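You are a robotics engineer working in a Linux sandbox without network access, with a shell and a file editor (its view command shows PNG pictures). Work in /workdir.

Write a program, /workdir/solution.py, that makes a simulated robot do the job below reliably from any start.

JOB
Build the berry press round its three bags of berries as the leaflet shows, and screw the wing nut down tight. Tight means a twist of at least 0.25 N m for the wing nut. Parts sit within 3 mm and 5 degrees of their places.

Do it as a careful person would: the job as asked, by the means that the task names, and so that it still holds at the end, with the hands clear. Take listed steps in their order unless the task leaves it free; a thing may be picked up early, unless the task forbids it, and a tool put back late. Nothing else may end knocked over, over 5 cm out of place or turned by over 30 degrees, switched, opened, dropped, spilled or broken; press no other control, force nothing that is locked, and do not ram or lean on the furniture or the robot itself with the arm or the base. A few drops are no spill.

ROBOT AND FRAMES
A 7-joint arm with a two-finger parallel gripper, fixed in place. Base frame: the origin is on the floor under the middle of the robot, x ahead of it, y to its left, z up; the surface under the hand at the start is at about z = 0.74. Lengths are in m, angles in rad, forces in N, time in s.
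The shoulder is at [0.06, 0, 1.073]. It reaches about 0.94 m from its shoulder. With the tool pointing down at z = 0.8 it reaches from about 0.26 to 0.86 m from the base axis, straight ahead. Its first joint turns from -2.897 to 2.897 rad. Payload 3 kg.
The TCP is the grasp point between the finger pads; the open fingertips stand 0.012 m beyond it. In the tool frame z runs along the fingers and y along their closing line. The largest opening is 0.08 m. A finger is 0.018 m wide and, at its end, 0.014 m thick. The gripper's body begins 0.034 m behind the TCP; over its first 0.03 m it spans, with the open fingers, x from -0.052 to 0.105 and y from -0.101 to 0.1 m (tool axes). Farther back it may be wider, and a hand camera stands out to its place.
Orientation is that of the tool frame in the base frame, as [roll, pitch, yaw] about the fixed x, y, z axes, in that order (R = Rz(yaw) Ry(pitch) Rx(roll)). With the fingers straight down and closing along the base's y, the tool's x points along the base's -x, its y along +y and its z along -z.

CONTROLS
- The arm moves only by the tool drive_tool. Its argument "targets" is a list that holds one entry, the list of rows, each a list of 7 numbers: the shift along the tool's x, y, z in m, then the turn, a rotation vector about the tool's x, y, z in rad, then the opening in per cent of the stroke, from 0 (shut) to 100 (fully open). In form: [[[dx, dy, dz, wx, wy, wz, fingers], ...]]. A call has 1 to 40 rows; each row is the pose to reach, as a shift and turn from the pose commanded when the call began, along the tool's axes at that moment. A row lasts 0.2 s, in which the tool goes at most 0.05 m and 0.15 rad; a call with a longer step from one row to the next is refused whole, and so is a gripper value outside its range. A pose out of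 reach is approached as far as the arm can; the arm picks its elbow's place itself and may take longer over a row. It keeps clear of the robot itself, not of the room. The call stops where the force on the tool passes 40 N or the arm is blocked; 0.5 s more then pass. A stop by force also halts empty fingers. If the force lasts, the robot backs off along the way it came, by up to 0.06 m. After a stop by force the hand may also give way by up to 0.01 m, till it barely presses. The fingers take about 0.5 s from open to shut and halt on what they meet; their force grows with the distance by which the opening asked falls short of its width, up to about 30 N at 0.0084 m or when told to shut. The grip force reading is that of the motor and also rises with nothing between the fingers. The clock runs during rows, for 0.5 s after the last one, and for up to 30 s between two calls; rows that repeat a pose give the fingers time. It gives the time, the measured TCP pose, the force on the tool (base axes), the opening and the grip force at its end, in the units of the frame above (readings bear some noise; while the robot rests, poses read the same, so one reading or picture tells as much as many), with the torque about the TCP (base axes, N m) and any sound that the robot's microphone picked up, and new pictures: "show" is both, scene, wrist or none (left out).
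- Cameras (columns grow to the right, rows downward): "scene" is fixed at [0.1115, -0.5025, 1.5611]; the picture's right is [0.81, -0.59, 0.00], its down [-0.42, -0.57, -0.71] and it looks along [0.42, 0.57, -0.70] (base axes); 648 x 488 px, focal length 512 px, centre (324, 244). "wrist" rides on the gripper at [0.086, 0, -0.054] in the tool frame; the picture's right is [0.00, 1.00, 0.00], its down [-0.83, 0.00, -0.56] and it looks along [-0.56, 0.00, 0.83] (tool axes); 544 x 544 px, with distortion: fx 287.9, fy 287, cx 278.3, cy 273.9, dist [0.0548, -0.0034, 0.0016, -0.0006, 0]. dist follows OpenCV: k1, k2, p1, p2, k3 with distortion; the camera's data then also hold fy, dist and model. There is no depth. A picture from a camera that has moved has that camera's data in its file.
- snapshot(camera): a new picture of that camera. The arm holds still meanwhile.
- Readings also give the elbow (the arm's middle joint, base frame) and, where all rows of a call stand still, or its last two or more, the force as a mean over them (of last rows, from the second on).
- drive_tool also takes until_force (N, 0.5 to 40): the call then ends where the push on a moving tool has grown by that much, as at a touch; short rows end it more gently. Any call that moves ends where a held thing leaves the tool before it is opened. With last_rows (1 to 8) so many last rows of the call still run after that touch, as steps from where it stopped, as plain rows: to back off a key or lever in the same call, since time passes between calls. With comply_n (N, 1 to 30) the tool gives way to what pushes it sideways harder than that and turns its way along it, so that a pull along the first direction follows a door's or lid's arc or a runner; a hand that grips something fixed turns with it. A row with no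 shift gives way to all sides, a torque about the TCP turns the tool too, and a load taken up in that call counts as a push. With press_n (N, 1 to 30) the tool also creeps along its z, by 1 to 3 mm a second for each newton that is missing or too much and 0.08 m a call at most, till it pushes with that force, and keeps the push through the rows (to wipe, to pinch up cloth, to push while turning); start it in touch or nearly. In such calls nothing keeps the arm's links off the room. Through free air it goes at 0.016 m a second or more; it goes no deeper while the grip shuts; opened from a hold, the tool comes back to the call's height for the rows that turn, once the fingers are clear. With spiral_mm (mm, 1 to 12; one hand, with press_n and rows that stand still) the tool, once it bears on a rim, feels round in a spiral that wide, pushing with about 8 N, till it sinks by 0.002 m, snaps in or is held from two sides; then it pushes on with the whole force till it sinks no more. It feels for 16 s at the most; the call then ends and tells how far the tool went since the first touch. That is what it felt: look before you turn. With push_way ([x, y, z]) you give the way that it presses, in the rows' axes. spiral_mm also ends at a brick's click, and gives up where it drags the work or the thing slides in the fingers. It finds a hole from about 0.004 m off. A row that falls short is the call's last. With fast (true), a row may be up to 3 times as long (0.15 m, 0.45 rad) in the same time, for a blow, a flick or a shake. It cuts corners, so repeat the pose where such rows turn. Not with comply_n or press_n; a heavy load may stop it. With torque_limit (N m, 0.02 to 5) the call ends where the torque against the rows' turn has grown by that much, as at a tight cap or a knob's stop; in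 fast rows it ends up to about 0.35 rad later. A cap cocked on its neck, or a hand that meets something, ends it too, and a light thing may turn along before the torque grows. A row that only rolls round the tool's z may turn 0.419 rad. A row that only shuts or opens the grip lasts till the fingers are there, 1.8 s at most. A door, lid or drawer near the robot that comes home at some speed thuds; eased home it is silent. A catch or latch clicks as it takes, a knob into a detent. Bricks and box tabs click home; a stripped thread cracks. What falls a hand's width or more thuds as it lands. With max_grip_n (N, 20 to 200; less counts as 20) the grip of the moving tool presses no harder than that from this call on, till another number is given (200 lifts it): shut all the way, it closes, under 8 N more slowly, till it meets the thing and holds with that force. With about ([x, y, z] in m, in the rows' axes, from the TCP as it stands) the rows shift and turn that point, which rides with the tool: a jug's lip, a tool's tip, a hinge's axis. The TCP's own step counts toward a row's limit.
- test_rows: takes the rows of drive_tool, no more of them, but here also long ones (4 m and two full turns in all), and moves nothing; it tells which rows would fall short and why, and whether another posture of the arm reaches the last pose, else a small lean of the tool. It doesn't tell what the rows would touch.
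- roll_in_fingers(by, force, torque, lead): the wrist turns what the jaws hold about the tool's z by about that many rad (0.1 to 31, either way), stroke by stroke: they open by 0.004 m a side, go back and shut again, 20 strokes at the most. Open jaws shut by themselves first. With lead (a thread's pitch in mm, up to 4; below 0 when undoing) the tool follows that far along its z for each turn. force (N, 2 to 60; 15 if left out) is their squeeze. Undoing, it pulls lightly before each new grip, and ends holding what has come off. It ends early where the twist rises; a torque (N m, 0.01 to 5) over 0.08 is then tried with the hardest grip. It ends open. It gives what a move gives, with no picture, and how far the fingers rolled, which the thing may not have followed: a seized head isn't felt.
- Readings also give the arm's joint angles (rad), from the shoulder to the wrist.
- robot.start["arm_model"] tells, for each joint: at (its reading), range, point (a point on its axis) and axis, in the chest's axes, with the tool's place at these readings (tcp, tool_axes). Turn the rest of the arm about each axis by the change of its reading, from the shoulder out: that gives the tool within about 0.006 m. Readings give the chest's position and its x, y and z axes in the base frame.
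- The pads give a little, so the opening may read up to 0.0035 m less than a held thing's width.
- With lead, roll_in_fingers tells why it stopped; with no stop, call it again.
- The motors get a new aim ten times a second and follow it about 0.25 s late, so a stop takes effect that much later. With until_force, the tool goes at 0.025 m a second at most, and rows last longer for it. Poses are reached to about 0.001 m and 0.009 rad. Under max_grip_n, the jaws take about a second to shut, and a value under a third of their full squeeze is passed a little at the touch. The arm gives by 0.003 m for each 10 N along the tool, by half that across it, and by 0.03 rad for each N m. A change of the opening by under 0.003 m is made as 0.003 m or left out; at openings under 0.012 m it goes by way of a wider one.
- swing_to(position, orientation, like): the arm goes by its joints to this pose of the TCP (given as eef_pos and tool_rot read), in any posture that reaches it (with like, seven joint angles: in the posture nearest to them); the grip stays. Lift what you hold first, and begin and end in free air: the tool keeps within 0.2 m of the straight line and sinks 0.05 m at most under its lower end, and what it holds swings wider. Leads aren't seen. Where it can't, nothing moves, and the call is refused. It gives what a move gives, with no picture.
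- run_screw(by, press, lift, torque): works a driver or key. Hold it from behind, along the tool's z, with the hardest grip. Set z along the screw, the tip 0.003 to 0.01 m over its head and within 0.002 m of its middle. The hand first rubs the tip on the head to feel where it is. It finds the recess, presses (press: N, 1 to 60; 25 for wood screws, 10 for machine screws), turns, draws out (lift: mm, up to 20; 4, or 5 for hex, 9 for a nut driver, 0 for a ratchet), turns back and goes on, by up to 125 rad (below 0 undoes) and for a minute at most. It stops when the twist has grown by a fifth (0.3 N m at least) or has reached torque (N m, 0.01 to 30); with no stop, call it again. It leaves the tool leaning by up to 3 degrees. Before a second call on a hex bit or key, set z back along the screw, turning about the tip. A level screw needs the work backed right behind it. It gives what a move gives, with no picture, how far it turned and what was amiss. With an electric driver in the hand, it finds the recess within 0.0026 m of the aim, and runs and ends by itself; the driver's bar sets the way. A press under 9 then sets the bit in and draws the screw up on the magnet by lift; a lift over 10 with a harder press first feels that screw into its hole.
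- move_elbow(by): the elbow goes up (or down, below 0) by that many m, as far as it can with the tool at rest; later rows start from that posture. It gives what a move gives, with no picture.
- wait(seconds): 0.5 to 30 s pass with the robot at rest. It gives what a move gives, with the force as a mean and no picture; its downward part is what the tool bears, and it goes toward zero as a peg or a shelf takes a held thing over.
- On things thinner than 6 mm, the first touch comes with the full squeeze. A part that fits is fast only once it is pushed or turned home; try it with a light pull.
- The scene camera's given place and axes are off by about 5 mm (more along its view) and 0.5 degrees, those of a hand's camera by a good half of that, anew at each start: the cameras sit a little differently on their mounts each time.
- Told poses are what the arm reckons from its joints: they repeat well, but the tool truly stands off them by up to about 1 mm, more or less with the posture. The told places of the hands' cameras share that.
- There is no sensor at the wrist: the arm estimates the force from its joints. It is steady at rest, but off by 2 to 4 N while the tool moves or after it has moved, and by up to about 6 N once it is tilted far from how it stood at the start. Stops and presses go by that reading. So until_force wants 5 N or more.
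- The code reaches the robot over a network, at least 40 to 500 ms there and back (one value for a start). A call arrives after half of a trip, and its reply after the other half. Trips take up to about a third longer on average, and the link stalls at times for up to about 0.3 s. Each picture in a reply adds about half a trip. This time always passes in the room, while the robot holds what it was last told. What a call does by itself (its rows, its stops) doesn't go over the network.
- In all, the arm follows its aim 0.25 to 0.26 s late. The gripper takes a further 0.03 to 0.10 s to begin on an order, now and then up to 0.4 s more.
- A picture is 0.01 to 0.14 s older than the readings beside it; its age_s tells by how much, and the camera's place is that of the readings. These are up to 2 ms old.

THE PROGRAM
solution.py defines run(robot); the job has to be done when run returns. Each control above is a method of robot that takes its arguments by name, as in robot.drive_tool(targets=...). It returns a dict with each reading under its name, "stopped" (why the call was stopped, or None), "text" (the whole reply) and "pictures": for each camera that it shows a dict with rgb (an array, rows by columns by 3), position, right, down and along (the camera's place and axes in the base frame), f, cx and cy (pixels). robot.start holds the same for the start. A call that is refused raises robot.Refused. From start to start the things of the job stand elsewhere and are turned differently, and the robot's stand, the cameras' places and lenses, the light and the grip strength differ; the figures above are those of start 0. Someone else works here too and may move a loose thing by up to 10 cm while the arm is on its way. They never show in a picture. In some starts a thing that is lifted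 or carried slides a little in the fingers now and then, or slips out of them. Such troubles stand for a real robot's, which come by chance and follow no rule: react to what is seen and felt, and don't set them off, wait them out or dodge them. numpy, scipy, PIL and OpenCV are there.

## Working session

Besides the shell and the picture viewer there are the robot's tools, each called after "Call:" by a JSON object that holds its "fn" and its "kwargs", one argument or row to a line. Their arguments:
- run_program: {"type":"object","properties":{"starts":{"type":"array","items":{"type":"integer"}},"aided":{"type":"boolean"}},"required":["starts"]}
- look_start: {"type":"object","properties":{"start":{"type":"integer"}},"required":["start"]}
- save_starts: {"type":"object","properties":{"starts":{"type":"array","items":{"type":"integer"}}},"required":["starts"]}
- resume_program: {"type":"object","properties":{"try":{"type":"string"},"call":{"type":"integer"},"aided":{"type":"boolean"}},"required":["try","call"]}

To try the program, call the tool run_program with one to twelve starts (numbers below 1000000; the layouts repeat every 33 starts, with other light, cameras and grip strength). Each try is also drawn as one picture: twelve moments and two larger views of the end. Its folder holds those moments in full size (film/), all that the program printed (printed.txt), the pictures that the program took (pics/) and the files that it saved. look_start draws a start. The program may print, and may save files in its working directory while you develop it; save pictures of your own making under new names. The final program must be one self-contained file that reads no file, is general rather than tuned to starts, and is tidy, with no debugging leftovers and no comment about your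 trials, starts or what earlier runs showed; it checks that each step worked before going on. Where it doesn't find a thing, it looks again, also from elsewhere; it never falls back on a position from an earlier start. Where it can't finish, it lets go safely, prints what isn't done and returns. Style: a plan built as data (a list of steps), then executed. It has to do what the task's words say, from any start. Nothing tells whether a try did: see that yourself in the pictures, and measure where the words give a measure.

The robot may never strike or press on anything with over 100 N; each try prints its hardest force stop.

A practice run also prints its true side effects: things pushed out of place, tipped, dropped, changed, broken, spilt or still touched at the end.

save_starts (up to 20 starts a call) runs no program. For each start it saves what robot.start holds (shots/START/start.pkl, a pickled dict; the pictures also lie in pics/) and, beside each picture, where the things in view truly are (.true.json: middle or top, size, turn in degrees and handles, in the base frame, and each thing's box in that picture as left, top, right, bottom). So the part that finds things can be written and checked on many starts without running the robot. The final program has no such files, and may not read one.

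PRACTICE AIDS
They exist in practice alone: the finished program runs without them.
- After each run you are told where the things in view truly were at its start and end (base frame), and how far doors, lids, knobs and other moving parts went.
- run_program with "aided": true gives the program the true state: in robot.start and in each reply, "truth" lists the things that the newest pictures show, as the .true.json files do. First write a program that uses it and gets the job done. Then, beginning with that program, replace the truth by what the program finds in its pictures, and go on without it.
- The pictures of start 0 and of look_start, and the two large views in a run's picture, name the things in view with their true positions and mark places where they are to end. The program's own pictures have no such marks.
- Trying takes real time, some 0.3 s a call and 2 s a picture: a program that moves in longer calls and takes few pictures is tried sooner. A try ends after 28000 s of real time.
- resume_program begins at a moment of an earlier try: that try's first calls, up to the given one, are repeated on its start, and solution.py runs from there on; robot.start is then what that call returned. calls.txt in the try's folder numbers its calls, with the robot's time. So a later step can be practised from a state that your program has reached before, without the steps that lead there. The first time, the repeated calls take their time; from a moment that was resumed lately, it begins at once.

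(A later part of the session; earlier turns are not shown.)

```bash
cd /workdir; cat dev/p4_find.py dev/p5_arm.py
```

```text
# ---------------------------------------------------------------- finding parts

RESTING = (0.01, 0.01, 1e-5, 1e-5, 1e-5, 0.1)
ROUGHLY_RESTING = (0.01, 0.01, 0.004, 0.004, 0.004, 0.1)
ANYHOW = (0.01, 0.01, 0.01, 0.1, 0.1, 0.1)
UNROLLED = (0.01, 0.01, 0.01, 1e-5, 0.1, 0.1)
SHIFTS = grid(span(7 * MM, MM), span(7 * MM, MM), span(8 * MM, 2 * MM), [0], [0], span(1.5 * DEG, 1.5 * DEG))


def sweep(view, shape, z, around, half, count):
    """The likeliest poses of the shape standing at height z, from its top outline alone."""
    level = z + shape.top[:, 2].mean()
    size = float(np.abs(shape.top[:, :2]).max()) * 1.1
    pitch = max(0.7 * MM, (view.eye[2] - level) / view.focal[0], (half + size) / 260, size / 60)
    axis = span(half + size, pitch)
    places = np.dstack([*np.meshgrid(axis + around[0], axis + around[1]), np.full((len(axis), len(axis)), level)])
    uv = view.project(places)
    field = edge_field(sample(view.tone, uv), 1.0) * (sample(view.free, uv) > 0.99)[..., None]
    yaws = np.arange(0, shape.period, min(1.8 * pitch / size, 7.5 * DEG)) if shape.angular else [0.0]
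    reach = round(1.45 * size / pitch)
    maps = []
    for yaw in yaws:
        top = turned(shape.top, [yaw])
        kernel = np.zeros((2 * reach + 1, 2 * reach + 1, 2), np.float32)
        cells = np.round(top[:, :2] / pitch).astype(int) + reach
        np.add.at(kernel, (cells[:, 1], cells[:, 0]), doubled(top[:, 3:5]) / len(top))
        maps.append(sum(cv2.filter2D(field[..., k], -1, kernel[..., k], borderType=cv2.BORDER_CONSTANT) for k in (0, 1)))
    best, which = np.max(maps, 0), np.argmax(maps, 0)
    peaks = (best == cv2.dilate(best, np.ones((7, 7)))) & (best > 0.12) & (np.abs(places[..., :2] - around[:2]).max(-1) < half)
    cells = np.argwhere(peaks)[np.argsort(-best[peaks])][:count]
    return [upright(*places[i, j, :2], z, yaws[which[i, j]]) for i, j in cells]


def spout_scores(view, pan, others):
    """How well the ribs and the spout fit for each of the turns that leave the sockets alike."""
    poses = [pan @ upright(yaw=angle) for angle in SOCKETS]
    return np.array([view.scores(PAN_MARKS[view.shows(carry(pose, PAN_MARKS[:, :3]), [(PAN, pose), *others])], pose, view.sharp)
                     for pose in poses])


def sightings(view, shape, z, around, half, others, count=6, sigma=RESTING):
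    """Scores and poses of what looks like the shape standing at height z, the best first."""
    likely = [pose for pose in sweep(view, shape, z, around, half, 12 * count)
              if clearance(carry(pose, shape.hull[::4]), others) > -6 * MM and view.painted(shape, pose, others)]
    if shape.angular:
        likely.sort(key=lambda pose: -view.scores(view.edges(shape, pose, []), pose, view.soft + view.sharp))
    found = []
    for pose in likely[:count]:
        if shape.period and not shape.angular:
            poses = pose @ step_of(np.outer(np.arange(0, shape.period, 1.5 * DEG), [0, 0, 0, 0, 0, 1]))
            pose = poses[np.argmax(view.scores(shape.edges, poses, view.sharp + view.soft))]
        pose, score = refine([view], shape, pose, others, sigma)
        if shape is PAN:
            pose, score = track(view, shape, pose, others, SHIFTS, sigma)
            pose, score = refine([view], shape, pose @ upright(yaw=SOCKETS[np.argmax(spout_scores(view, pose, others))]), others, sigma)
        if view.painted(shape, pose, others):
            in_sight = view.shows(carry(pose, shape.top[:, :3]), others).mean()
            found.append((score * min(1.0, in_sight / 0.6), pose))
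    return sorted(found, key=lambda sighting: -sighting[0])


def track(view, shape, pose, others, offsets, sigma, pivot=None):
    """Fits a shape that is near the given pose, beginning from the best of a set of offsets."""
    pivot = frame(pose[:3, 3]) if pivot is None else pivot
    edges = view.edges(shape, pose, others)
    if len(edges) < 12:
        return pose, 0.0
    edges = edges[::max(1, len(edges) // 110)]
    scores = view.scores(edges, pivot @ step_of(offsets) @ inverse(pivot) @ pose, view.soft + view.sharp)
    cost = 0.02 * np.linalg.norm(offsets / np.array(sigma), axis=1)
    fits = [refine([view], shape, pose, others, sigma, pivot, start) for start in (np.zeros(6), offsets[np.argmax(scores - cost)])]
    return fits[1] if fits[1][1] > fits[0][1] + 0.03 else fits[0]


def calibrate(views, poses, mount):
    """The camera's true seat on the hand and the pan's pose, from views of the pan with a fit each."""
    guess = at_height(upright(*np.mean([pose[:3, 3] for pose in poses], 0), yaw_of(poses[-1])), TABLE)
    sigma = np.array([2 * MM] * 3 + [0.003] * 3 + [0.02, 0.02, 1e-6, 0.1])
    values = np.zeros(10)
    for reach in (2.0, 2.0, 1.5, 1.5):
        edges = [view.edges(PAN, pose, []) for view, pose in zip(views, poses)]
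        snapped = [view.snap(seen, pose, reach) for view, seen, pose in zip(views, edges, poses)]

        def misfit(x):
            seat, pan = mount @ step_of(x[:6]), guess @ upright(*x[6:])
            return np.concatenate([((view.project(carry(pan, seen[:, :3]), seat) - found) * normal).sum(1)
                                   for view, seen, (found, normal, _) in zip(views, edges, snapped)])

        for slack in (4.0, reach / 3):
            values = descend(misfit, np.concatenate([weight for *_, weight in snapped]) / 4, values, sigma, slack)
        poses = [guess @ upright(*values[6:])] * len(views)
        for view in views:
            view.mount = mount @ step_of(values[:6])
    return views[0].mount, poses[0]


def triangulate(views, shape, pose, others):
    """Fits a shape, as sighted in the last view, to all views: at any height and a little tilted."""
    middle = carry(pose, shape.top[:, :3].mean(0))
    ray = (views[-1].eye - middle) / np.linalg.norm(views[-1].eye - middle)
    poses = np.array([shifted(pose, ray * nearer) for nearer in span(24 * MM, MM)])
    scores = sum(view.scores(view.edges(shape, pose, others), poses, view.soft + view.sharp) for view in views)
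    pose = poses[np.argmax(scores)]
    pivot = frame(carry(pose, shape.top[:, :3].mean(0)))
    return refine(views, shape, pose, others, ANYHOW, pivot, reaches=(4.0, 3.0, 2.0, 1.5))[::-1]


def anneal(views, shape, pose, others):
    """Fits a stave that may lie at any slant, by drawing poses ever closer to the best ones so far; it seldom lies rolled."""
    draw, spread = np.random.default_rng(0), np.array([10 * MM, 8 * MM, 12 * MM, 0.25, 0.25, 0.08])
    local = frame(-shape.top[:, :3].mean(0))
    pivot, best = pose @ inverse(local), np.zeros((1, 6))
    fields = [edge_field(view.tone, 5.0) * view.free[..., None] + view.soft for view in views]
    for share in (1.0, 0.6, 0.4, 0.3, 0.2, 0.14, 0.1, 0.06, 0.04):
        offsets = best[draw.integers(len(best), size=2000)] + share * spread * draw.normal(size=(2000, 6))
        edges = [view.edges(shape, pivot @ step_of(best[0]) @ local, others)[::2] for view in views]
        scores = sum(view.scores(seen, pivot @ step_of(offsets) @ local, field if share > 0.15 else view.soft)
                     for view, seen, field in zip(views, edges, fields) if len(seen))
        best = offsets[np.argsort(-scores)[:40]]
    fits = []
    for start in (pivot, pivot @ step_of(best[0])):
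        level = start @ step_of([0, 0, 0, -math.atan2(start[2, 1], start[2, 2]), 0, 0])
        fits += [refine(views, shape, at @ local, others, sigma, at)[::-1] for at, sigma in ((start, ANYHOW), (level, UNROLLED))]
    return max(fits, key=lambda fit: fit[0] - 0.2 * abs(fit[1][2, 1]) + 0.1 * lies_there(views, shape, fit[1], others))


def lies_there(views, shape, pose, others):
    """Whether a stave can lie in this pose, and has its colour and both its ends in the pictures."""
    if tilt_of(pose) > 50 * DEG or carry(pose, shape.hull)[:, 2].min() < TABLE - 3 * MM:
        return False
    ends = [shape.top[shape.top[:, 0] * side > 56 * MM] for side in (1, -1)]
    return (not any(overlap((shape, pose), other, 3 * MM) for other in others)
            and sum(view.painted(shape, pose, others) for view in views) >= 2
            and all(max(view.scores(end, pose, view.sharp + view.soft) for view in views) > 0.3 for end in ends))


def swung_to_foot(view, pose):
    """Swings a held stave about the pads until its near face ends at the first step in colour down that face."""
    side = math.copysign(17 * MM, carry(inverse(pose), view.eye)[0])
    swings = span(4 * DEG, 0.1 * DEG)
    poses = view.hand @ step_of(np.outer(swings, [0, 0, 0, 0, 1, 0])) @ inverse(view.hand) @ pose
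    uv = view.project(carry(poses, grid([side], span(3 * MM, MM), [2.5 * MM])))
    if uv[0, 0, 1] < uv[-1, 0, 1]:
        poses, uv = poses[::-1], uv[::-1]
    steps = np.linalg.norm(sample(view.tone, uv + [0, 1.5]) - sample(view.tone, uv - [0, 1.5]), axis=2).mean(1)
    first = np.argmax(steps > 0.12)
    return poses[first + np.argmax(steps[first:first + 12])] if first else pose


# ---------------------------------------------------------------- the arm

FULLY_OPEN = 0.08
SHOULDER = np.array([0.06, 0.0, 1.073])
SHORTEST_STRETCH, LONGEST_STRETCH = 0.26, 0.708
EASY_STRETCH = 0.69
SINKING = 0.016     # per row: slow enough for an unforeseen touch to be harmless
TWIST_RANGE = (-104 * DEG, 186 * DEG)
HAND_BODY = np.vstack([grid(span(18, 9), span(100, 6.25), (-34,)), grid((-18, 18), span(100, 10), (-45, -57, -70)),
                       grid((-52, -40, -28), (-16, -8, 0, 8, 16), (-45, -63, -82)), grid((75, 90, 105), (-13, 0, 13), (-52,)),
                       *(grid((x,), (-8, 0, 8), (z,)) for x, z in ((30, -86), (40, -83), (50, -79), (60, -75), (70, -71)))]) * MM
WRIST = np.vstack([circle(58, -z, 32)[:, :3] for z in (100, 112, *range(125, 301, 25))])


class Trouble(Exception):
    """Something did not go as planned; the step may be tried again."""


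def hand_points(opening):
    half = opening / 2 / MM
    finger = np.vstack([grid((-9, 0, 9), (half, half + 7, half + 14), (12, 3, -6)),
                        grid((-10, 0, 10), (half + 6, half + 13, half + 20), (-18,)), grid((-11, 11), (half + 26,), (-28,))])
    return np.vstack([finger * MM, finger * [MM, -MM, MM], HAND_BODY])


def bearing(hand):
    return math.atan2(hand[1, 3] - SHOULDER[1], hand[0, 3] - SHOULDER[0])


def tilt_and_yaw(hand):
    """Splits the hand's orientation; the yaw is unwrapped into the range of the last joint."""
    back = -hand[:3, 2]
    axis = np.cross(UP, back)
    tilt = axis / (np.linalg.norm(axis) + 1e-12) * math.atan2(np.linalg.norm(axis), back[2])
    yaw = yaw_of(spin(-tilt) @ hand[:3, :3] @ spin([0, math.pi, 0]))
    middle = bearing(hand) + sum(TWIST_RANGE) / 2
    return tilt, middle + wrapped(yaw - middle)


def twist(hand):
    """The turn of the hand against its bearing from the shoulder."""
    return tilt_and_yaw(hand)[1] - bearing(hand)


def stretch(hand):
    """How far the wrist's centre is from the shoulder."""
    along = hand[:3, 2]
    way = SHOULDER - (hand[:3, 3] - 0.207 * along)
    return math.hypot(np.linalg.norm(way - (way @ along) * along) - 0.088, way @ along)


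def wrist_room(hand, things):
    """How far the wrist and the end of the forearm, which is taken as a row of balls, stay from the things."""
    along = hand[:3, 2]
    bend = hand[:3, 3] - 0.207 * along
    side = unit(np.cross(along, SHOULDER - bend))
    centre = bend + 0.088 * np.cross(side, along)
    balls = centre + grid(span(0.06, 0.03), (0.0, 0.05, 0.1, 0.15)) @ [side, unit(SHOULDER + 0.2 * UP - centre)]
    return min(clearance(carry(hand, WRIST), things), clearance(balls, things) - 0.05)


def reachable(hand):
    return SHORTEST_STRETCH < stretch(hand) < LONGEST_STRETCH and TWIST_RANGE[0] < twist(hand) < TWIST_RANGE[1]


def between(start, end, share):
    (tilt0, yaw0), (tilt1, yaw1) = tilt_and_yaw(start), tilt_and_yaw(end)
    level = hand_at(start[:3, 3] + share * (end[:3, 3] - start[:3, 3]), yaw0 + share * (yaw1 - yaw0))
    return frame(level[:3, 3], spin(tilt0 + share * (tilt1 - tilt0)) @ level[:3, :3])


def angle_between(one, other):
    return float(Rotation.from_matrix(one[:3, :3].T @ other[:3, :3]).magnitude())


class Arm:
    def __init__(self, robot):
        self.robot, self.reading = robot, robot.start
        self.aim = self.pose
        self.opening = FULLY_OPEN
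        picture = robot.start["pictures"]["wrist"]
        axes = Rotation.from_matrix(np.column_stack([picture[key] for key in ("right", "down", "along")])).as_matrix()
        self.mount = inverse(self.pose) @ frame(picture["position"], axes)

    @property
    def pose(self):
        return frame(self.reading["eef_pos"], Rotation.from_euler("xyz", self.reading["tool_rot"]).as_matrix())

    @property
    def gap(self):
        return self.reading["finger_gap"]

    def drive(self, poses, **options):
        """Sends poses as rows; tells why the arm stopped short, or None."""
        for first in range(0, len(poses), 40):
            batch = poses[first:first + 40]
            steps = [inverse(self.aim) @ pose for pose in batch]
            rows = [[*map(float, step[:3, 3]), *map(float, Rotation.from_matrix(step[:3, :3]).as_rotvec()),
                     100 * self.opening / FULLY_OPEN] for step in steps]
            try:
                self.reading = self.robot.drive_tool(targets=[rows], **options)
            except self.robot.Refused as refusal:
                raise Trouble(f"a move was refused: {refusal}") from None
            if self.reading["stopped"]:
                self.aim = self.pose
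                return self.reading["stopped"]
            self.aim = at_height(batch[-1], self.pose[2, 3]) if "press_n" in options else batch[-1]
        return None

    def settle(self):
        """In free air the hand is where it was told to be: corrects the reckoning of that aim."""
        strayed = np.linalg.norm(self.pose[:3, 3] - self.aim[:3, 3]) > 2 * MM or angle_between(self.pose, self.aim) > 0.025
        self.aim = between(self.aim, self.pose, 1.0 if strayed else 0.25)

    def move(self, *targets, step=0.045, rest=1, **options):
        """Goes along straight lines through the targets."""
        poses, start = [], self.aim
        for target in targets:
            (tilt0, yaw0), (tilt1, yaw1) = tilt_and_yaw(start), tilt_and_yaw(target)
            count = math.ceil(max(np.linalg.norm(target[:3, 3] - start[:3, 3]) / step, (start[2, 3] - target[2, 3]) / SINKING,
                                  (np.linalg.norm(tilt1 - tilt0) + abs(yaw1 - yaw0)) / 0.14, 1))
            poses += [between(start, target, (k + 1) / count) for k in range(count)] + [target] * rest
            start = target
        return self.drive(poses, **options)

    def shift(self, by, **options):
        return self.move(shifted(self.aim, by), **options)

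    def feel(self, by, force=9.0):
        """Shifts slowly and stops at a touch."""
        start = self.aim
        if self.shift(by, step=2.5 * MM, rest=0, until_force=force):
            self.aim = shifted(start, by * ((self.pose[:3, 3] - start[:3, 3]) @ by) / (by @ by))

    def roll(self, angle, step=0.3, **options):
        count = max(1, math.ceil(abs(angle) / step))
        return self.drive([self.aim @ upright(yaw=angle * (k + 1) / count) for k in range(count)], **options)

    def jaws(self, opening):
        self.opening = min(opening, FULLY_OPEN)
        self.drive([self.aim] * 2)

    def centre(self, point, target):
        """Brings a point that rides with the hand over the target; a small hop frees the joints from sticking."""
        for _ in range(3):
            error = (target - carry(self.pose, point)) * [1, 1, 0]
            if np.linalg.norm(error) < 0.5 * MM:
                return
            self.move(shifted(self.aim, error + 4 * MM * UP), shifted(self.aim, error), rest=1)

    def contorted(self):
        """Whether the upper arm has rolled so far that the elbow would swing out sideways."""
        return abs(self.reading["joint angles"][2]) > 0.9

    def unwind(self, hand):
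        """Swings to the pose with the elbow up."""
        try:
            self.reading = self.robot.swing_to(position=hand[:3, 3].tolist(),
                                               orientation=Rotation.from_matrix(hand[:3, :3]).as_euler("xyz").tolist(),
                                               like=[bearing(hand), 0.2, 0.0, 1.8, 0.0, 1.1, -twist(hand)])
        except self.robot.Refused:
            return
        self.aim = self.pose

    def look(self):
        return View(self.robot.snapshot(camera="wrist")["pictures"]["wrist"], self.pose, self.mount, self.gap)
```

```bash
cd /workdir; sed -n 1,480p dev/p6_job.py
```

```text
# ---------------------------------------------------------------- the parts and how they are handled

@dataclass(eq=False)
class Part:
    """Heights are those of the part's underside above the table."""
    shape: Shape
    count: int
    width: float            # between the pads
    slack: float            # how much wider the jaws open to take it
    grips: list             # poses of the hand in the part's frame
    turns: tuple = ()       # turns about its axis that are as good in its seat
    entry: float = 0.0      # where it begins to enter its seat
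    engaged: float = 0.0    # from here down it may be let go
    room: float = 1.2 * MM  # kept between the hand and the press
    tolerance: float = 2.6 * MM
    play: tuple = (1.2 * MM, 1.2 * MM, 0.0)
    levels: tuple = (4 * MM,)       # at which it is searched for
    least: float = 0.45             # a fit that scores less is none
    sure: float = 0.62              # a fit that scores less is in doubt
    wobble: tuple = (2 * MM, 0.4 * MM, 2 * MM, 0.01, 0.05, 0.01)
    askew: float = 0.0              # how much wider it may be where it is taken at a slant
    holder: Shape = None            # what stays on the tray where it is taken
    becomes: "Part" = None          # of a fallen part: what it is once it has been set down or tipped over
    righted: np.ndarray = None      # the frame that it then has
    spots: list = None              # where on a tray it is set down, if not on the bare table

    @property
    def kind(self):
        return self if self.becomes is None else self.becomes.kind

    @property
    def opening(self):
        return self.width + self.slack


@dataclass(eq=False)
class Thing:
    part: Part
    pose: np.ndarray
    missed: tuple = ()      # the hand's poses in which the fingers missed it


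def alike(one, other):
    return one.part.shape is other.part.shape and apart(one.pose, other.pose) < 7 * MM


ALL_ROUND = np.arange(0, 360, 10) * DEG
BOTH_WAYS = np.array([0, math.pi])
FLOOR, SOCKET_TOP, STAVE_TOP, SPINDLE_TOP = 36 * MM, 51 * MM, 151 * MM, 194 * MM
BARE_PLACES = [upright(x, y, TABLE, yaw) for x, y, yaw in grid(np.arange(0.3, 0.47, 0.04), np.arange(-0.25, 0.51, 0.05), ALL_ROUND)
               if math.hypot(x, y) > 0.42]
FOREGROUND = [upright(0.38, y, TABLE) for y in (0.45, 0.15, -0.15)]
NEAR_SIDE = [upright(-0.128, y, 4 * MM, yaw) for y, yaw in grid(span(0.1, 0.025), ALL_ROUND)]       # of a tray
MIDDLE = [upright(x, y, 4 * MM, yaw) for x, y, yaw in grid(span(0.06, 0.03), span(0.03, 0.03), ALL_ROUND)]

BAGS = Part(BAG, 3, 46.5 * MM, 22 * MM, [hand_at(69 * MM * UP, yaw, lean * DEG) for lean in (13, 17, 21) for yaw in ALL_ROUND],
            ALL_ROUND, entry=SOCKET_TOP, engaged=FLOOR + 6 * MM)
STAVES = Part(STAVE, 10, 9.3 * MM, 18 * MM,
              [hand_at(z * MM * UP, yaw, lean * DEG) for z, lean in ((117, 0), (116, 10), (115, 20), (115, 30), (121, 0)) for yaw in BOTH_WAYS],
              BOTH_WAYS, entry=SOCKET_TOP, engaged=SOCKET_TOP - 2.5 * MM, room=2.7 * MM, play=(2.5 * MM, 0.7 * MM, 0.0),
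              least=0.56, holder=SLOT, righted=np.eye(4), spots=NEAR_SIDE)
HOOPS = Part(HOOP, 1, 15 * MM, 24 * MM,
             [hand_at(74 * MM * heading(at) + 23.5 * MM * UP, at + side * math.pi / 2) for at in ALL_ROUND for side in (1, -1)],
             ALL_ROUND, entry=STAVE_TOP, engaged=STAVE_TOP - 4 * MM, tolerance=2.1 * MM, sure=0.78,
             wobble=(1.5 * MM, 0.7 * MM, 2 * MM, 0.03, 0.04, 0.02))
BOARDS = Part(BOARD, 1, 45.8 * MM, 16 * MM, [hand_at(30 * MM * heading(yaw) + 27.2 * MM * UP, yaw) for yaw in BOTH_WAYS],
              BOTH_WAYS, entry=SPINDLE_TOP, engaged=118 * MM, sure=0.78)
BLOCKS = Part(BLOCK, 1, 52 * MM, 18 * MM, [hand_at(24.5 * MM * UP, yaw) for yaw in ALL_ROUND],
              ALL_ROUND, entry=SPINDLE_TOP, engaged=146 * MM, sure=0.75)
WASHERS = Part(WASHER, 1, 39.4 * MM, 7.5 * MM, [hand_at(z * MM * UP, yaw) for z in (10, 13) for yaw in ALL_ROUND],
               ALL_ROUND, entry=SPINDLE_TOP, engaged=186 * MM, levels=(12 * MM, 4 * MM), sure=0.75, holder=PEDESTAL)
NUTS = Part(NUT, 1, 30.8 * MM, 18 * MM, [hand_at(24 * MM * UP, yaw) for yaw in BOTH_WAYS],
            ALL_ROUND, entry=SPINDLE_TOP, engaged=191 * MM)
ON_TRAYS = (BAGS, HOOPS, BOARDS, BLOCKS, WASHERS, NUTS)
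PARTS = (STAVES, *ON_TRAYS)


def lying_grips(level, ends, alongs, backs, leans, rolls=(0,), skews=(0,)):
    """Grips across a lying part, towards one end of it and with the camera beyond that end; in mm and degrees."""
    return [upright(yaw=end * DEG) @ frame((along * MM, 0, level * MM), spin([roll * DEG, 0, 0]))
            @ hand_at(np.zeros(3), math.pi + skew * DEG, -lean * DEG) @ frame((0, 0, -back * MM))
            for end, along, back, lean, roll, skew in grid(ends, alongs, backs, leans, rolls, skews)]


FALLEN = (
    Part(FLAT_STAVE, 0, 34 * MM, 11 * MM, lying_grips(5, (0, 180), range(46, 20, -4), (5, 8.3, 10), (0, 15), (-15, 0, 15)),
         levels=(3 * MM, 19 * MM), least=0.56, wobble=(2 * MM, 0.7 * MM, 2 * MM, 0.1, 0.05, 0.01),
         becomes=STAVES, righted=frame((-57.5 * MM, 0, 5 * MM), [[0, 0, 1], [1, 0, 0], [0, 1, 0]])),
    Part(EDGE_STAVE, 0, 9.3 * MM, 12 * MM, lying_grips(28, (0, 180), range(46, 20, -4), (2, 7), (0, 15)),
         least=0.56, becomes=STAVES, righted=frame((-57.5 * MM, 0, 17 * MM), [[0, 0, 1], [0, -1, 0], [1, 0, 0]])),
)
# A fallen stave that cannot be taken so as to stand it up is taken anyhow and laid out in the open.
ROUGH_GRIPS = lying_grips(17, (0, 180), span(48, 16), (-2, 3, 8.3, 10.5, 13), span(30, 15), (0, -15, 15), (0, -20, 20))
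AWKWARD = tuple(Part(part.shape, 0, 9.3 * MM, 42 * MM, ROUGH_GRIPS, least=part.least, askew=32 * MM, becomes=part, righted=np.eye(4))
                for part in FALLEN)
# A toppled bag is taken anyhow and laid out in the open, where it can be taken by its head and stood up.
LAID_OUT = Part(LYING_BAG, 0, 46.5 * MM, 22 * MM, lying_grips(23, [0], [20], [3], [25]),
                becomes=BAGS, righted=frame((-39 * MM, 0, 23 * MM), [[0, 0, 1], [0, 1, 0], [-1, 0, 0]]))
TOPPLED = Part(LYING_BAG, 0, 46.5 * MM, 30 * MM, lying_grips(23, (0, 180), (0, 7, 14, 21), [4], (0, 15, -15, -30), (0, -15, 15), (0, -30, 30)),
               askew=16 * MM, becomes=LAID_OUT, righted=np.eye(4))


def grip_frame(thing):
    """The frame in which the thing's grips are given; that of an awkward stave is level across, however it lies rolled."""
    if thing.part not in AWKWARD:
        return thing.pose
    along = thing.pose[:3, 0]
    across = unit(np.cross(UP, along))
    middle = carry(thing.pose, thing.part.shape.hull.mean(0))
    return frame(middle, np.column_stack([along, across, np.cross(along, across)])) @ upright(z=-17 * MM)


def rear_corner(shape):
    return shape.hull[np.argmax(shape.hull @ [-0.1, 0, 1])] * [1, 0, 1]


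def to_tip(shape, becomes, landing):
    """A tumbled part that the shut fingertips, set behind its upper rear corner, tip over its front edge."""
    place = rear_corner(shape) + (-9 * MM - TIPPING_GAP, 0, 12 * MM - TIPPING_DEPTH)
    return Part(shape, 0, 0.0, 0.0, [hand_at(place, yaw) for yaw in BOTH_WAYS], becomes=becomes, righted=landing)


def to_lay_out(shape, width, becomes):
    """A part on its side, taken by its two faces."""
    grips = [hand_at((rear_corner(shape)[2] - 8 * MM) * UP, yaw + math.pi / 2) for yaw in BOTH_WAYS]
    return Part(shape, 0, width, 16 * MM, grips, becomes=becomes, righted=shape.barrel.pose @ becomes.shape.barrel.back, spots=MIDDLE)


# The block or the nut on its side is laid out on a tray, where it does not slide, and is tipped upright there.
TIPPING_GAP, TIPPING_DEPTH = 5 * MM, 7 * MM
LAID_BLOCK = to_tip(LYING_BLOCK, BLOCKS, upright(41 * MM))
LAID_NUT = to_tip(LYING_NUTS[0], NUTS, upright(29 * MM, yaw=math.pi / 2))
ON_SIDE = (*(to_lay_out(shape, 25.5 * MM, LAID_NUT) for shape in LYING_NUTS), to_lay_out(LYING_BLOCK, 29.5 * MM, LAID_BLOCK))
ON_WINGS = to_tip(UPSET_NUT, ON_SIDE[0], upright(22 * MM))
TUMBLED = (*ON_SIDE, ON_WINGS)
TO_TIP = (LAID_BLOCK, LAID_NUT, ON_WINGS)

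SLIDES = grid(span(6 * MM, 1.5 * MM), [0], np.arange(-9, 13, 1.5) * MM, [0], span(14 * DEG, DEG), [0])
NUDGES = grid(span(6 * MM, MM), span(6 * MM, MM), [0], [0], [0], span(3 * DEG, DEG))
ROLLS = grid(span(6 * MM, 1.5 * MM), span(30 * MM, 1.5 * MM), [0], [0], [0], span(8 * DEG, 4 * DEG))
PERCHES = grid(span(4 * MM, 2 * MM), span(4 * MM, 2 * MM), np.arange(0, 25, 2) * MM, span(0.06, 0.03), span(0.06, 0.03), [0])
TURNS = grid([0], [0], span(3 * MM, 1.5 * MM), [0], [0], span(60 * DEG, 3 * DEG))
RING_SHIFTS = grid(span(5 * MM, 0.5 * MM), span(5 * MM, 0.5 * MM), span(4 * MM, 4 * MM), [0], [0], [0])
SEARCH = np.array([(0, 0, 0), (0, 0, 0), (1, 0, 0), (-1, 0, 0), (0, 1, 0), (0, -1, 0), (2, 0, 0), (-2, 0, 0)])

SURVEYS = (  # x, y, distance of the camera, turn of the hand against its bearing
    [(0.64, 0.45, 0.43, 160 * DEG), (0.62, 0.13, 0.43, 160 * DEG), (0.62, -0.19, 0.43, 160 * DEG)],
    [(x, y, 0.33, 90 * DEG) for x, ys in ((0.5, (-0.25, 0.0, 0.25, 0.5)), (0.7, (0.5, 0.25, 0.0, -0.25))) for y in ys],
)
CALIBRATION_POSES = (  # turn against the bearing, offset from the spindle, height, lean
    (170 * DEG, 0.01, 0.25, 0.0), (85 * DEG, 0.01, 0.25, 0.2), (0.0, 0.03, 0.26, 0.4), (0.0, -0.03, 0.24, -0.15), (-90 * DEG, 0.01, 0.25, 0.0))
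TIGHT = 0.55


# ---------------------------------------------------------------- the job

class Job:
    def __init__(self, robot):
        self.arm = Arm(robot)
        self.pan = None
        self.trays = []
        self.loose = []         # things still to be fitted
        self.built = []         # things in the press, with poses in the pan's frame
        self.held = None        # the thing in the hand, with its pose in the hand's frame
        self.taken_from = None
        self.occupied = None    # the seat at which a part was let go or lost, until that part is accounted for
        self.mirages = []       # sightings that a close look did not bear out
        self.holders = []       # shapes and poses of the holders from which parts were taken
        self.leads = []         # where fallen staves are looked for, the likeliest place first
        self.tray_home = None

    # -------- what is where

    def press(self):
        return [] if self.pan is None else [(PAN, self.pan)] + [(t.part.shape, self.pan @ t.pose) for t in self.built]

    def parts(self, without=None):
        return self.press() + [(t.part.shape, t.pose) for t in self.loose if t is not without]

    def scenery(self, without=None):
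        return self.parts(without) + [(TRAY, pose) for pose in self.trays] + self.holders

    def in_hand(self):
        return [(self.held.part.shape, self.arm.pose @ self.held.pose)] if self.held else []

    def tray_under(self, pose):
        return next((tray for tray in self.trays if np.all(np.abs((inverse(tray) @ pose)[:2, 3]) < (0.167, 0.14))), None)

    def in_press(self, pose):
        return apart(pose, self.pan) < 0.12

    def ground(self, pose):
        return TABLE + (0.0 if self.tray_under(pose) is None else 4 * MM)

    # -------- moving about

    def go(self, *targets, **options):
        """A move that nothing should stop."""
        stopped = self.arm.move(*targets, **options)
        self.check_hold()
        if stopped:
            raise Trouble(f"the arm was stopped: {stopped}")

    def check_hold(self):
        if self.held and self.arm.gap < self.held.part.width - 5 * MM:
            part, self.held = self.held.part, None
            near_by = apart(self.arm.pose, self.taken_from) < 0.12 and not self.in_press(self.arm.pose)
            self.loose = self.loose + [Thing(part, self.taken_from)] if near_by else []
            self.note_loss(part, self.arm.pose)
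            raise Trouble(f"the {part.shape.name} slipped out of the fingers")

    def note_loss(self, part, place):
        if part.kind is STAVES:
            self.leads = [place] + [lead for lead in self.leads if apart(lead, place) > 0.08]

    def safe_height(self, hand, over_press):
        """The height of the hand at which it and its load clear the things below."""
        points = hand_points(self.arm.gap)
        if self.held:
            points = np.vstack([points, carry(self.held.pose, self.held.part.shape.hull)])
        return TABLE + (0.222 if over_press else 0.142) - (points @ hand[2, :3]).min()

    def travel(self, target):
        """Up, over and down to the target."""
        if self.arm.contorted():
            self.go(at_height(self.arm.aim, max(self.arm.aim[2, 3], self.safe_height(self.arm.aim, True) + 0.06)))
            self.arm.unwind(hand_at(SHOULDER + 0.5 * heading(bearing(self.arm.aim)) + 0.08 * UP, bearing(self.arm.aim)))
        start = self.arm.aim
        route = [at_height(start, max(start[2, 3], self.safe_height(start, self.pan is None or apart(start, self.pan) < 0.15)))]
        end = at_height(target, max(target[2, 3], self.safe_height(target, self.pan is None or apart(target, self.pan) < 0.15)))
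        legs = math.ceil(apart(start, target) / 0.15)
        for k in range(1, legs):
            stop = between(route[0], end, k / legs)
            stop = at_height(stop, max(stop[2, 3], self.safe_height(stop, self.pan is None or apart(stop, self.pan) < 0.25)))
            while stretch(stop) > LONGEST_STRETCH:
                stop = shifted(stop, -0.01 * heading(bearing(stop)))
            route.append(stop)
        self.go(route[0], *route, end, end, target, target, rest=0)
        self.arm.settle()

    def viewpoint(self, place, distance, turn, lean=0.3):
        """The reachable pose of the hand from which the camera has the place in the middle of its free view."""
        yaw = bearing(frame(place)) + turn
        for lean in np.arange(lean, -0.5, -0.1):
            hand = hand_at(place, yaw, lean)
            camera = hand @ self.arm.mount
            ray = camera[:3, :3] @ [0, -0.28, 0.96]
            hand = shifted(hand, place - distance * ray - camera[:3, 3])
            if reachable(hand):
                return hand
        while stretch(hand) > EASY_STRETCH:
            hand = shifted(hand, -0.01 * heading(bearing(hand)))
        return hand

    def look_from(self, hand):
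        """Takes a picture from this pose, or from as much higher as the hand needs room."""
        things = self.scenery()
        while min(clearance(carry(hand, hand_points(self.arm.opening)), things), wrist_room(hand, things)) < 12 * MM:
            hand = shifted(hand, 0.01 * UP)
        self.travel(hand)
        return self.arm.look()

    def handiest(self, hands, opening, things, also=lambda hand: 0.0):
        """The index of the pose with the most room and the least stretch, or None if none will do."""
        points, now = hand_points(opening), tilt_and_yaw(self.arm.aim)[1]
        costs = []
        for hand in hands:
            cost = math.inf
            body = carry(hand, points)
            if body[:, 2].min() > self.ground(hand) + 0.5 * MM and reachable(hand):
                room = clearance(body, things)
                if room > 0.5 * MM:
                    tilt, yaw = tilt_and_yaw(hand)
                    cost = (max(0.0, 7 * MM - room) / MM + 0.3 * max(0.0, stretch(hand) - EASY_STRETCH) / MM
                            + 4 * np.linalg.norm(tilt) + 0.2 * abs(yaw - now) + also(hand))
            costs.append(cost)
        return int(np.argmin(costs)) if min(costs) < math.inf else None

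    # -------- finding things

    def survey(self):
        """Looks over the table until the pan and all loose parts are found."""
        if not self.held:
            self.arm.opening = FULLY_OPEN
        fallen, views = self.find_fallen(), []
        for stops in SURVEYS:
            if abs(stops[-1][1] - self.arm.aim[1, 3]) < abs(stops[0][1] - self.arm.aim[1, 3]):
                stops = stops[::-1]
            views += [self.look_from(self.viewpoint(np.array([x, y, TABLE]), distance, turn)) for x, y, distance, turn in stops]
            if self.pan is None:
                self.pan = self.pan_among(views, ROUGHLY_RESTING)
            if self.pan is not None and self.take_stock(views, fallen):
                return
        if self.pan is None:
            raise Trouble("the pan is not to be seen")

    def pan_among(self, views, sigma=RESTING):
        """The pan's pose as seen best, wherever it stands in the views."""
        found = []
        for view in views:
            found += sightings(view, PAN, TABLE, view.eye, 0.3, self.in_hand(), 4, sigma)
            if self.built:
                riders = [(t.part.shape, t.pose) for t in self.built]
                guesses = [pose for _, pose in found]
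                if any(shape is HOOP for shape, _ in riders):
                    guesses += sweep(view, HOOP, TABLE + 133.5 * MM, view.eye, 0.3, 2)
                found = [self.loaded_pan(view, guess, riders) for guess in guesses]
        score, pose = max(found, key=lambda sighting: sighting[0], default=(0.0, None))
        return at_height(pose, TABLE) if score > 0.5 else None

    def loaded_pan(self, view, guess, riders):
        """Fits the pan at a guessed place, with what is built on it, over all its turns."""
        fits = []
        for yaw in yaw_of(self.pan) + span(45 * DEG, 3 * DEG):
            pose = upright(*guess[:2, 3], TABLE, yaw)
            things = [(PAN, pose)] + [(shape, pose @ seat) for shape, seat in riders]
            seen = [(view.edges(shape, place, things + self.in_hand()), place) for shape, place in things]
            fits.append((sum(len(edges) * view.scores(edges, place, view.soft) for edges, place in seen), pose, things))
        _, pose, things = max(fits, key=lambda fit: fit[0])
        return track(view, PAN, pose, things[1:] + self.in_hand(), NUDGES, RESTING)[::-1]

    def take_stock(self, views, fallen):
        """Lists the trays and the loose parts anew; tells whether all were found."""
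        trays = [sighting for view in views for sighting in sightings(view, TRAY, TABLE, view.eye, 0.25, self.press(), 3)]
        self.trays, self.loose = [], list(fallen)
        for score, pose in sorted(trays, key=lambda sighting: -sighting[0]):
            if score > 0.45 and all(apart(pose, tray) > 0.27 for tray in self.trays):
                self.trays.append(turned_like(pose, upright(), math.pi))
        found = self.in_slots(views) + self.search(views, ON_TRAYS)
        self.accept([(score, thing) for score, thing in found if self.tray_under(thing.pose) is not None])
        self.accept(found + self.search(views, (STAVES, TOPPLED, *TUMBLED)))
        return not any(self.missing(part) for part in PARTS)

    def missing(self, part):
        return max(0, part.count - sum(thing.part.kind is part for thing in self.built + self.loose + [self.held] if thing))

    def in_slots(self, views):
        """The best sighting of a stave at each of the slots, whichever tray has them."""
        found = []
        for tray, slot in itertools.product(self.trays if self.missing(STAVES) else (), SLOT_PLACES):
            seen = [(score, Thing(STAVES, pose)) for view in views
                    for score, pose in sightings(view, STAVE, TABLE + slot[2], carry(tray, slot), 16 * MM, self.press(), 2)
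                    if score > 0.42 and abs(wrapped(yaw_of(pose) - yaw_of(tray), math.pi)) < 6 * DEG]
            found += sorted(seen, key=lambda sighting: -sighting[0])[:1]
        return found

    def search(self, views, parts):
        """Scored sightings of the missing parts; one in an odd place, perhaps a picture on the leaflet, needs a second view."""
        seen = [(score, Thing(part, pose), view)
                for part in parts if self.missing(part.kind) for level in part.levels for view in views
                for score, pose in sightings(view, part.shape, TABLE + level, view.eye, 0.3, self.parts(), 3 + 3 * self.missing(part.kind))
                if score > 0.48]
        found, far_end = [], max((tray[0, 3] + 0.2 for tray in self.trays), default=math.inf)
        for score, thing, view in seen:
            if thing.part is not STAVES and self.tray_under(thing.pose) is not None:
                found.append((score, thing))
            elif thing.pose[0, 3] < far_end and any(alike(thing, again) for _, again, other in seen if other is not view):
                found.append((score - 0.2, thing))
        return found

    def accept(self, found):
        """Lists the best sightings that leave each other room, as many as are missing."""
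        for _, thing in sorted(found, key=lambda sighting: -sighting[0]):
            if (self.missing(thing.part.kind) and not any(alike(thing, t) for t in self.mirages + self.loose)
                    and not any(overlap((thing.part.shape, thing.pose), other) for other in self.parts())):
                self.loose.append(thing)

    def find_fallen(self):
        """Looks from three sides for staves that lie near the place where one was lost."""
        if not self.leads or sum(thing.part is STAVES for thing in self.built) == STAVES.count:
            return []
        place = at_height(self.leads[0], TABLE)[:3, 3]
        views = [self.look_from(self.viewpoint(place, 0.34, turn, 0.0)) for turn in (170 * DEG, 80 * DEG, -10 * DEG)]
        return self.lying_in(views, place)

    def lying_in(self, views, place):
        fixed = self.press() + [(TRAY, pose) for pose in self.trays] + self.holders
        guesses = [(score, Thing(part, pose)) for part in FALLEN for level in part.levels for view in views
                   for score, pose in sightings(view, part.shape, TABLE + level, place, 0.2, fixed, 4)]
        tried, fits = [], []
        for _, thing in sorted(guesses, key=lambda guess: -guess[0]):
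            if len(tried) < 14 and not any(alike(thing, other) for other in tried):
                tried.append(thing)
                score, pose = anneal(views, thing.part.shape, thing.pose, fixed)
                if score > 0.61 and lies_there(views, thing.part.shape, pose, fixed):
                    fits.append((score, Thing(thing.part, pose)))
        fallen = []
        for _, thing in sorted(fits, key=lambda fit: -fit[0]):
            if not (any(alike(thing, t) for t in self.mirages + fallen)
                    or any(overlap((thing.part.shape, thing.pose), (t.part.shape, t.pose), 3 * MM) for t in fallen)):
                fallen.append(thing)
        return fallen

    def calibrate(self):
        """Measures the camera's seat on the hand, and the pan, from five sides of the pan."""
        views, poses = [], []
        for turn, offset, height, lean in CALIBRATION_POSES * 2:
            yaw = bearing(self.pan) + turn
            view = self.look_from(hand_at(self.pan[:3, 3] + offset * heading(yaw) + height * UP, yaw, lean))
            found = sightings(view, PAN, TABLE, self.pan[:3, 3], 0.15, [], 3, ROUGHLY_RESTING)
            if not found or found[0][0] < 0.5:
                self.pan = None
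                self.survey()
                continue
            self.pan = at_height(upright(*found[0][1][:3, 3], yaw_of(found[0][1])), TABLE)
            views, poses = views[-4:] + [view], poses[-4:] + [found[0][1]]
            if len(views) == 5:
                mount, pan = calibrate(views, poses, self.arm.mount)
                fits = [refine([view], PAN, pan, [], RESTING) for view in views]
                if all(score > 0.6 and apart(pose, pan) < 0.9 * MM for pose, score in fits):
                    self.arm.mount = mount
                    self.pan = pan @ upright(yaw=SOCKETS[np.argmax(sum(spout_scores(view, pan, []) for view in views))])
                    return
                for view in views:
                    view.mount = self.arm.mount
        raise Trouble("the views of the pan do not agree")

    def watch_pan(self, view):
        """Updates the pan's pose; tells whether it still stood where it was last seen."""
        others = self.scenery()[1:] + self.in_hand()
        if len(view.edges(PAN, self.pan, others)) < 60:
            return True
        pose, score = track(view, PAN, self.pan, others, NUDGES, (1.5 * MM, 1.5 * MM, 1e-5, 1e-5, 1e-5, 0.015))
        if score > 0.5:
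            still, self.pan = apart(pose, self.pan) < 3 * MM, pose
            return still
        self.find_pan()
        return False

    def find_pan(self):
        for turn, distance in ((0.0, 0.42), (90 * DEG, 0.42), (170 * DEG, 0.48)):
            pan = self.pan_among([self.look_from(self.viewpoint(self.pan[:3, 3], distance, turn, 0.0))])
            if pan is not None:
                self.pan = pan
                return
        raise Trouble("the pan is not to be seen")

    def close_look(self, thing, hand):
        """Measures a loose thing from two places over the hand's grip on it, and from farther off if in doubt; tells whether it is there."""
        part, others = thing.part, self.scenery(thing)
        aside = min((shifted(hand, side * hand[:3, 1] + 0.1 * UP) for side in (-0.045, 0.045)), key=stretch)
        views = [self.look_from(aside), self.look_from(shifted(hand, 0.07 * UP))]
        if part in FALLEN + AWKWARD:
            score, pose = anneal(views, part.shape, thing.pose, others)
        else:
            score, pose = self.best_fit(views, thing, 0.025)
            if score < part.sure:
                wide = [self.look_from(self.viewpoint(thing.pose[:3, 3], 0.29, turn, 0.0)) for turn in (150 * DEG, 20 * DEG)]
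                score, pose = max((score, pose), self.best_fit(wide, thing, 0.1), key=lambda fit: fit[0])
                if score > part.least:
                    pose, _ = refine(views + wide, part.shape, pose, others, ANYHOW)
        if score < part.least:
            return False
        if tilt_of(pose) < 3 * DEG:
            z = self.ground(pose) if pose[2, 3] < self.ground(pose) + 3 * MM else pose[2, 3]
            pose, _ = refine(views, part.shape, upright(*pose[:2, 3], z, yaw_of(pose)), others, RESTING)
        thing.pose = turned_like(pose, thing.pose, part.shape.period)
        return True

    def best_fit(self, views, thing, half):
        """The score and pose of the best fit to the views within this distance of where the thing was."""
        shape, others = thing.part.shape, self.scenery(thing)
        levels = {round(z, 3) for z in (thing.pose[2, 3], self.ground(thing.pose))}
        guesses = [pose for z in levels for _, pose in sightings(views[-1], shape, z, thing.pose[:3, 3], half, others, 2)]
        if thing.part in TO_TIP:
            guesses.append(track(views[-1], shape, thing.pose, others, ROLLS, RESTING, thing.pose)[0])
        fits = [triangulate(views, shape, pose, others) for pose in guesses]
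        return max((fit for fit in fits if fit[1][2, 3] > TABLE - 8 * MM), key=lambda fit: fit[0], default=(0.0, None))

    def look_down_on(self, bag):
        """Measures a lying bag from straight above; tells whether it is there."""
        view = self.look_from(self.viewpoint(bag.pose[:3, 3], 0.27, 160 * DEG))
        found = sightings(view, LYING_BAG, self.ground(bag.pose), bag.pose[:3, 3], 0.05, self.scenery(bag), 4)
        if not found or found[0][0] < 0.4:
            return False
        bag.pose = turned_like(found[0][1], bag.pose, math.pi)
        if bag.part is LAID_OUT:
            bag.pose = max((bag.pose @ upright(yaw=end) for end in BOTH_WAYS), key=self.ring_score)
        return True
```

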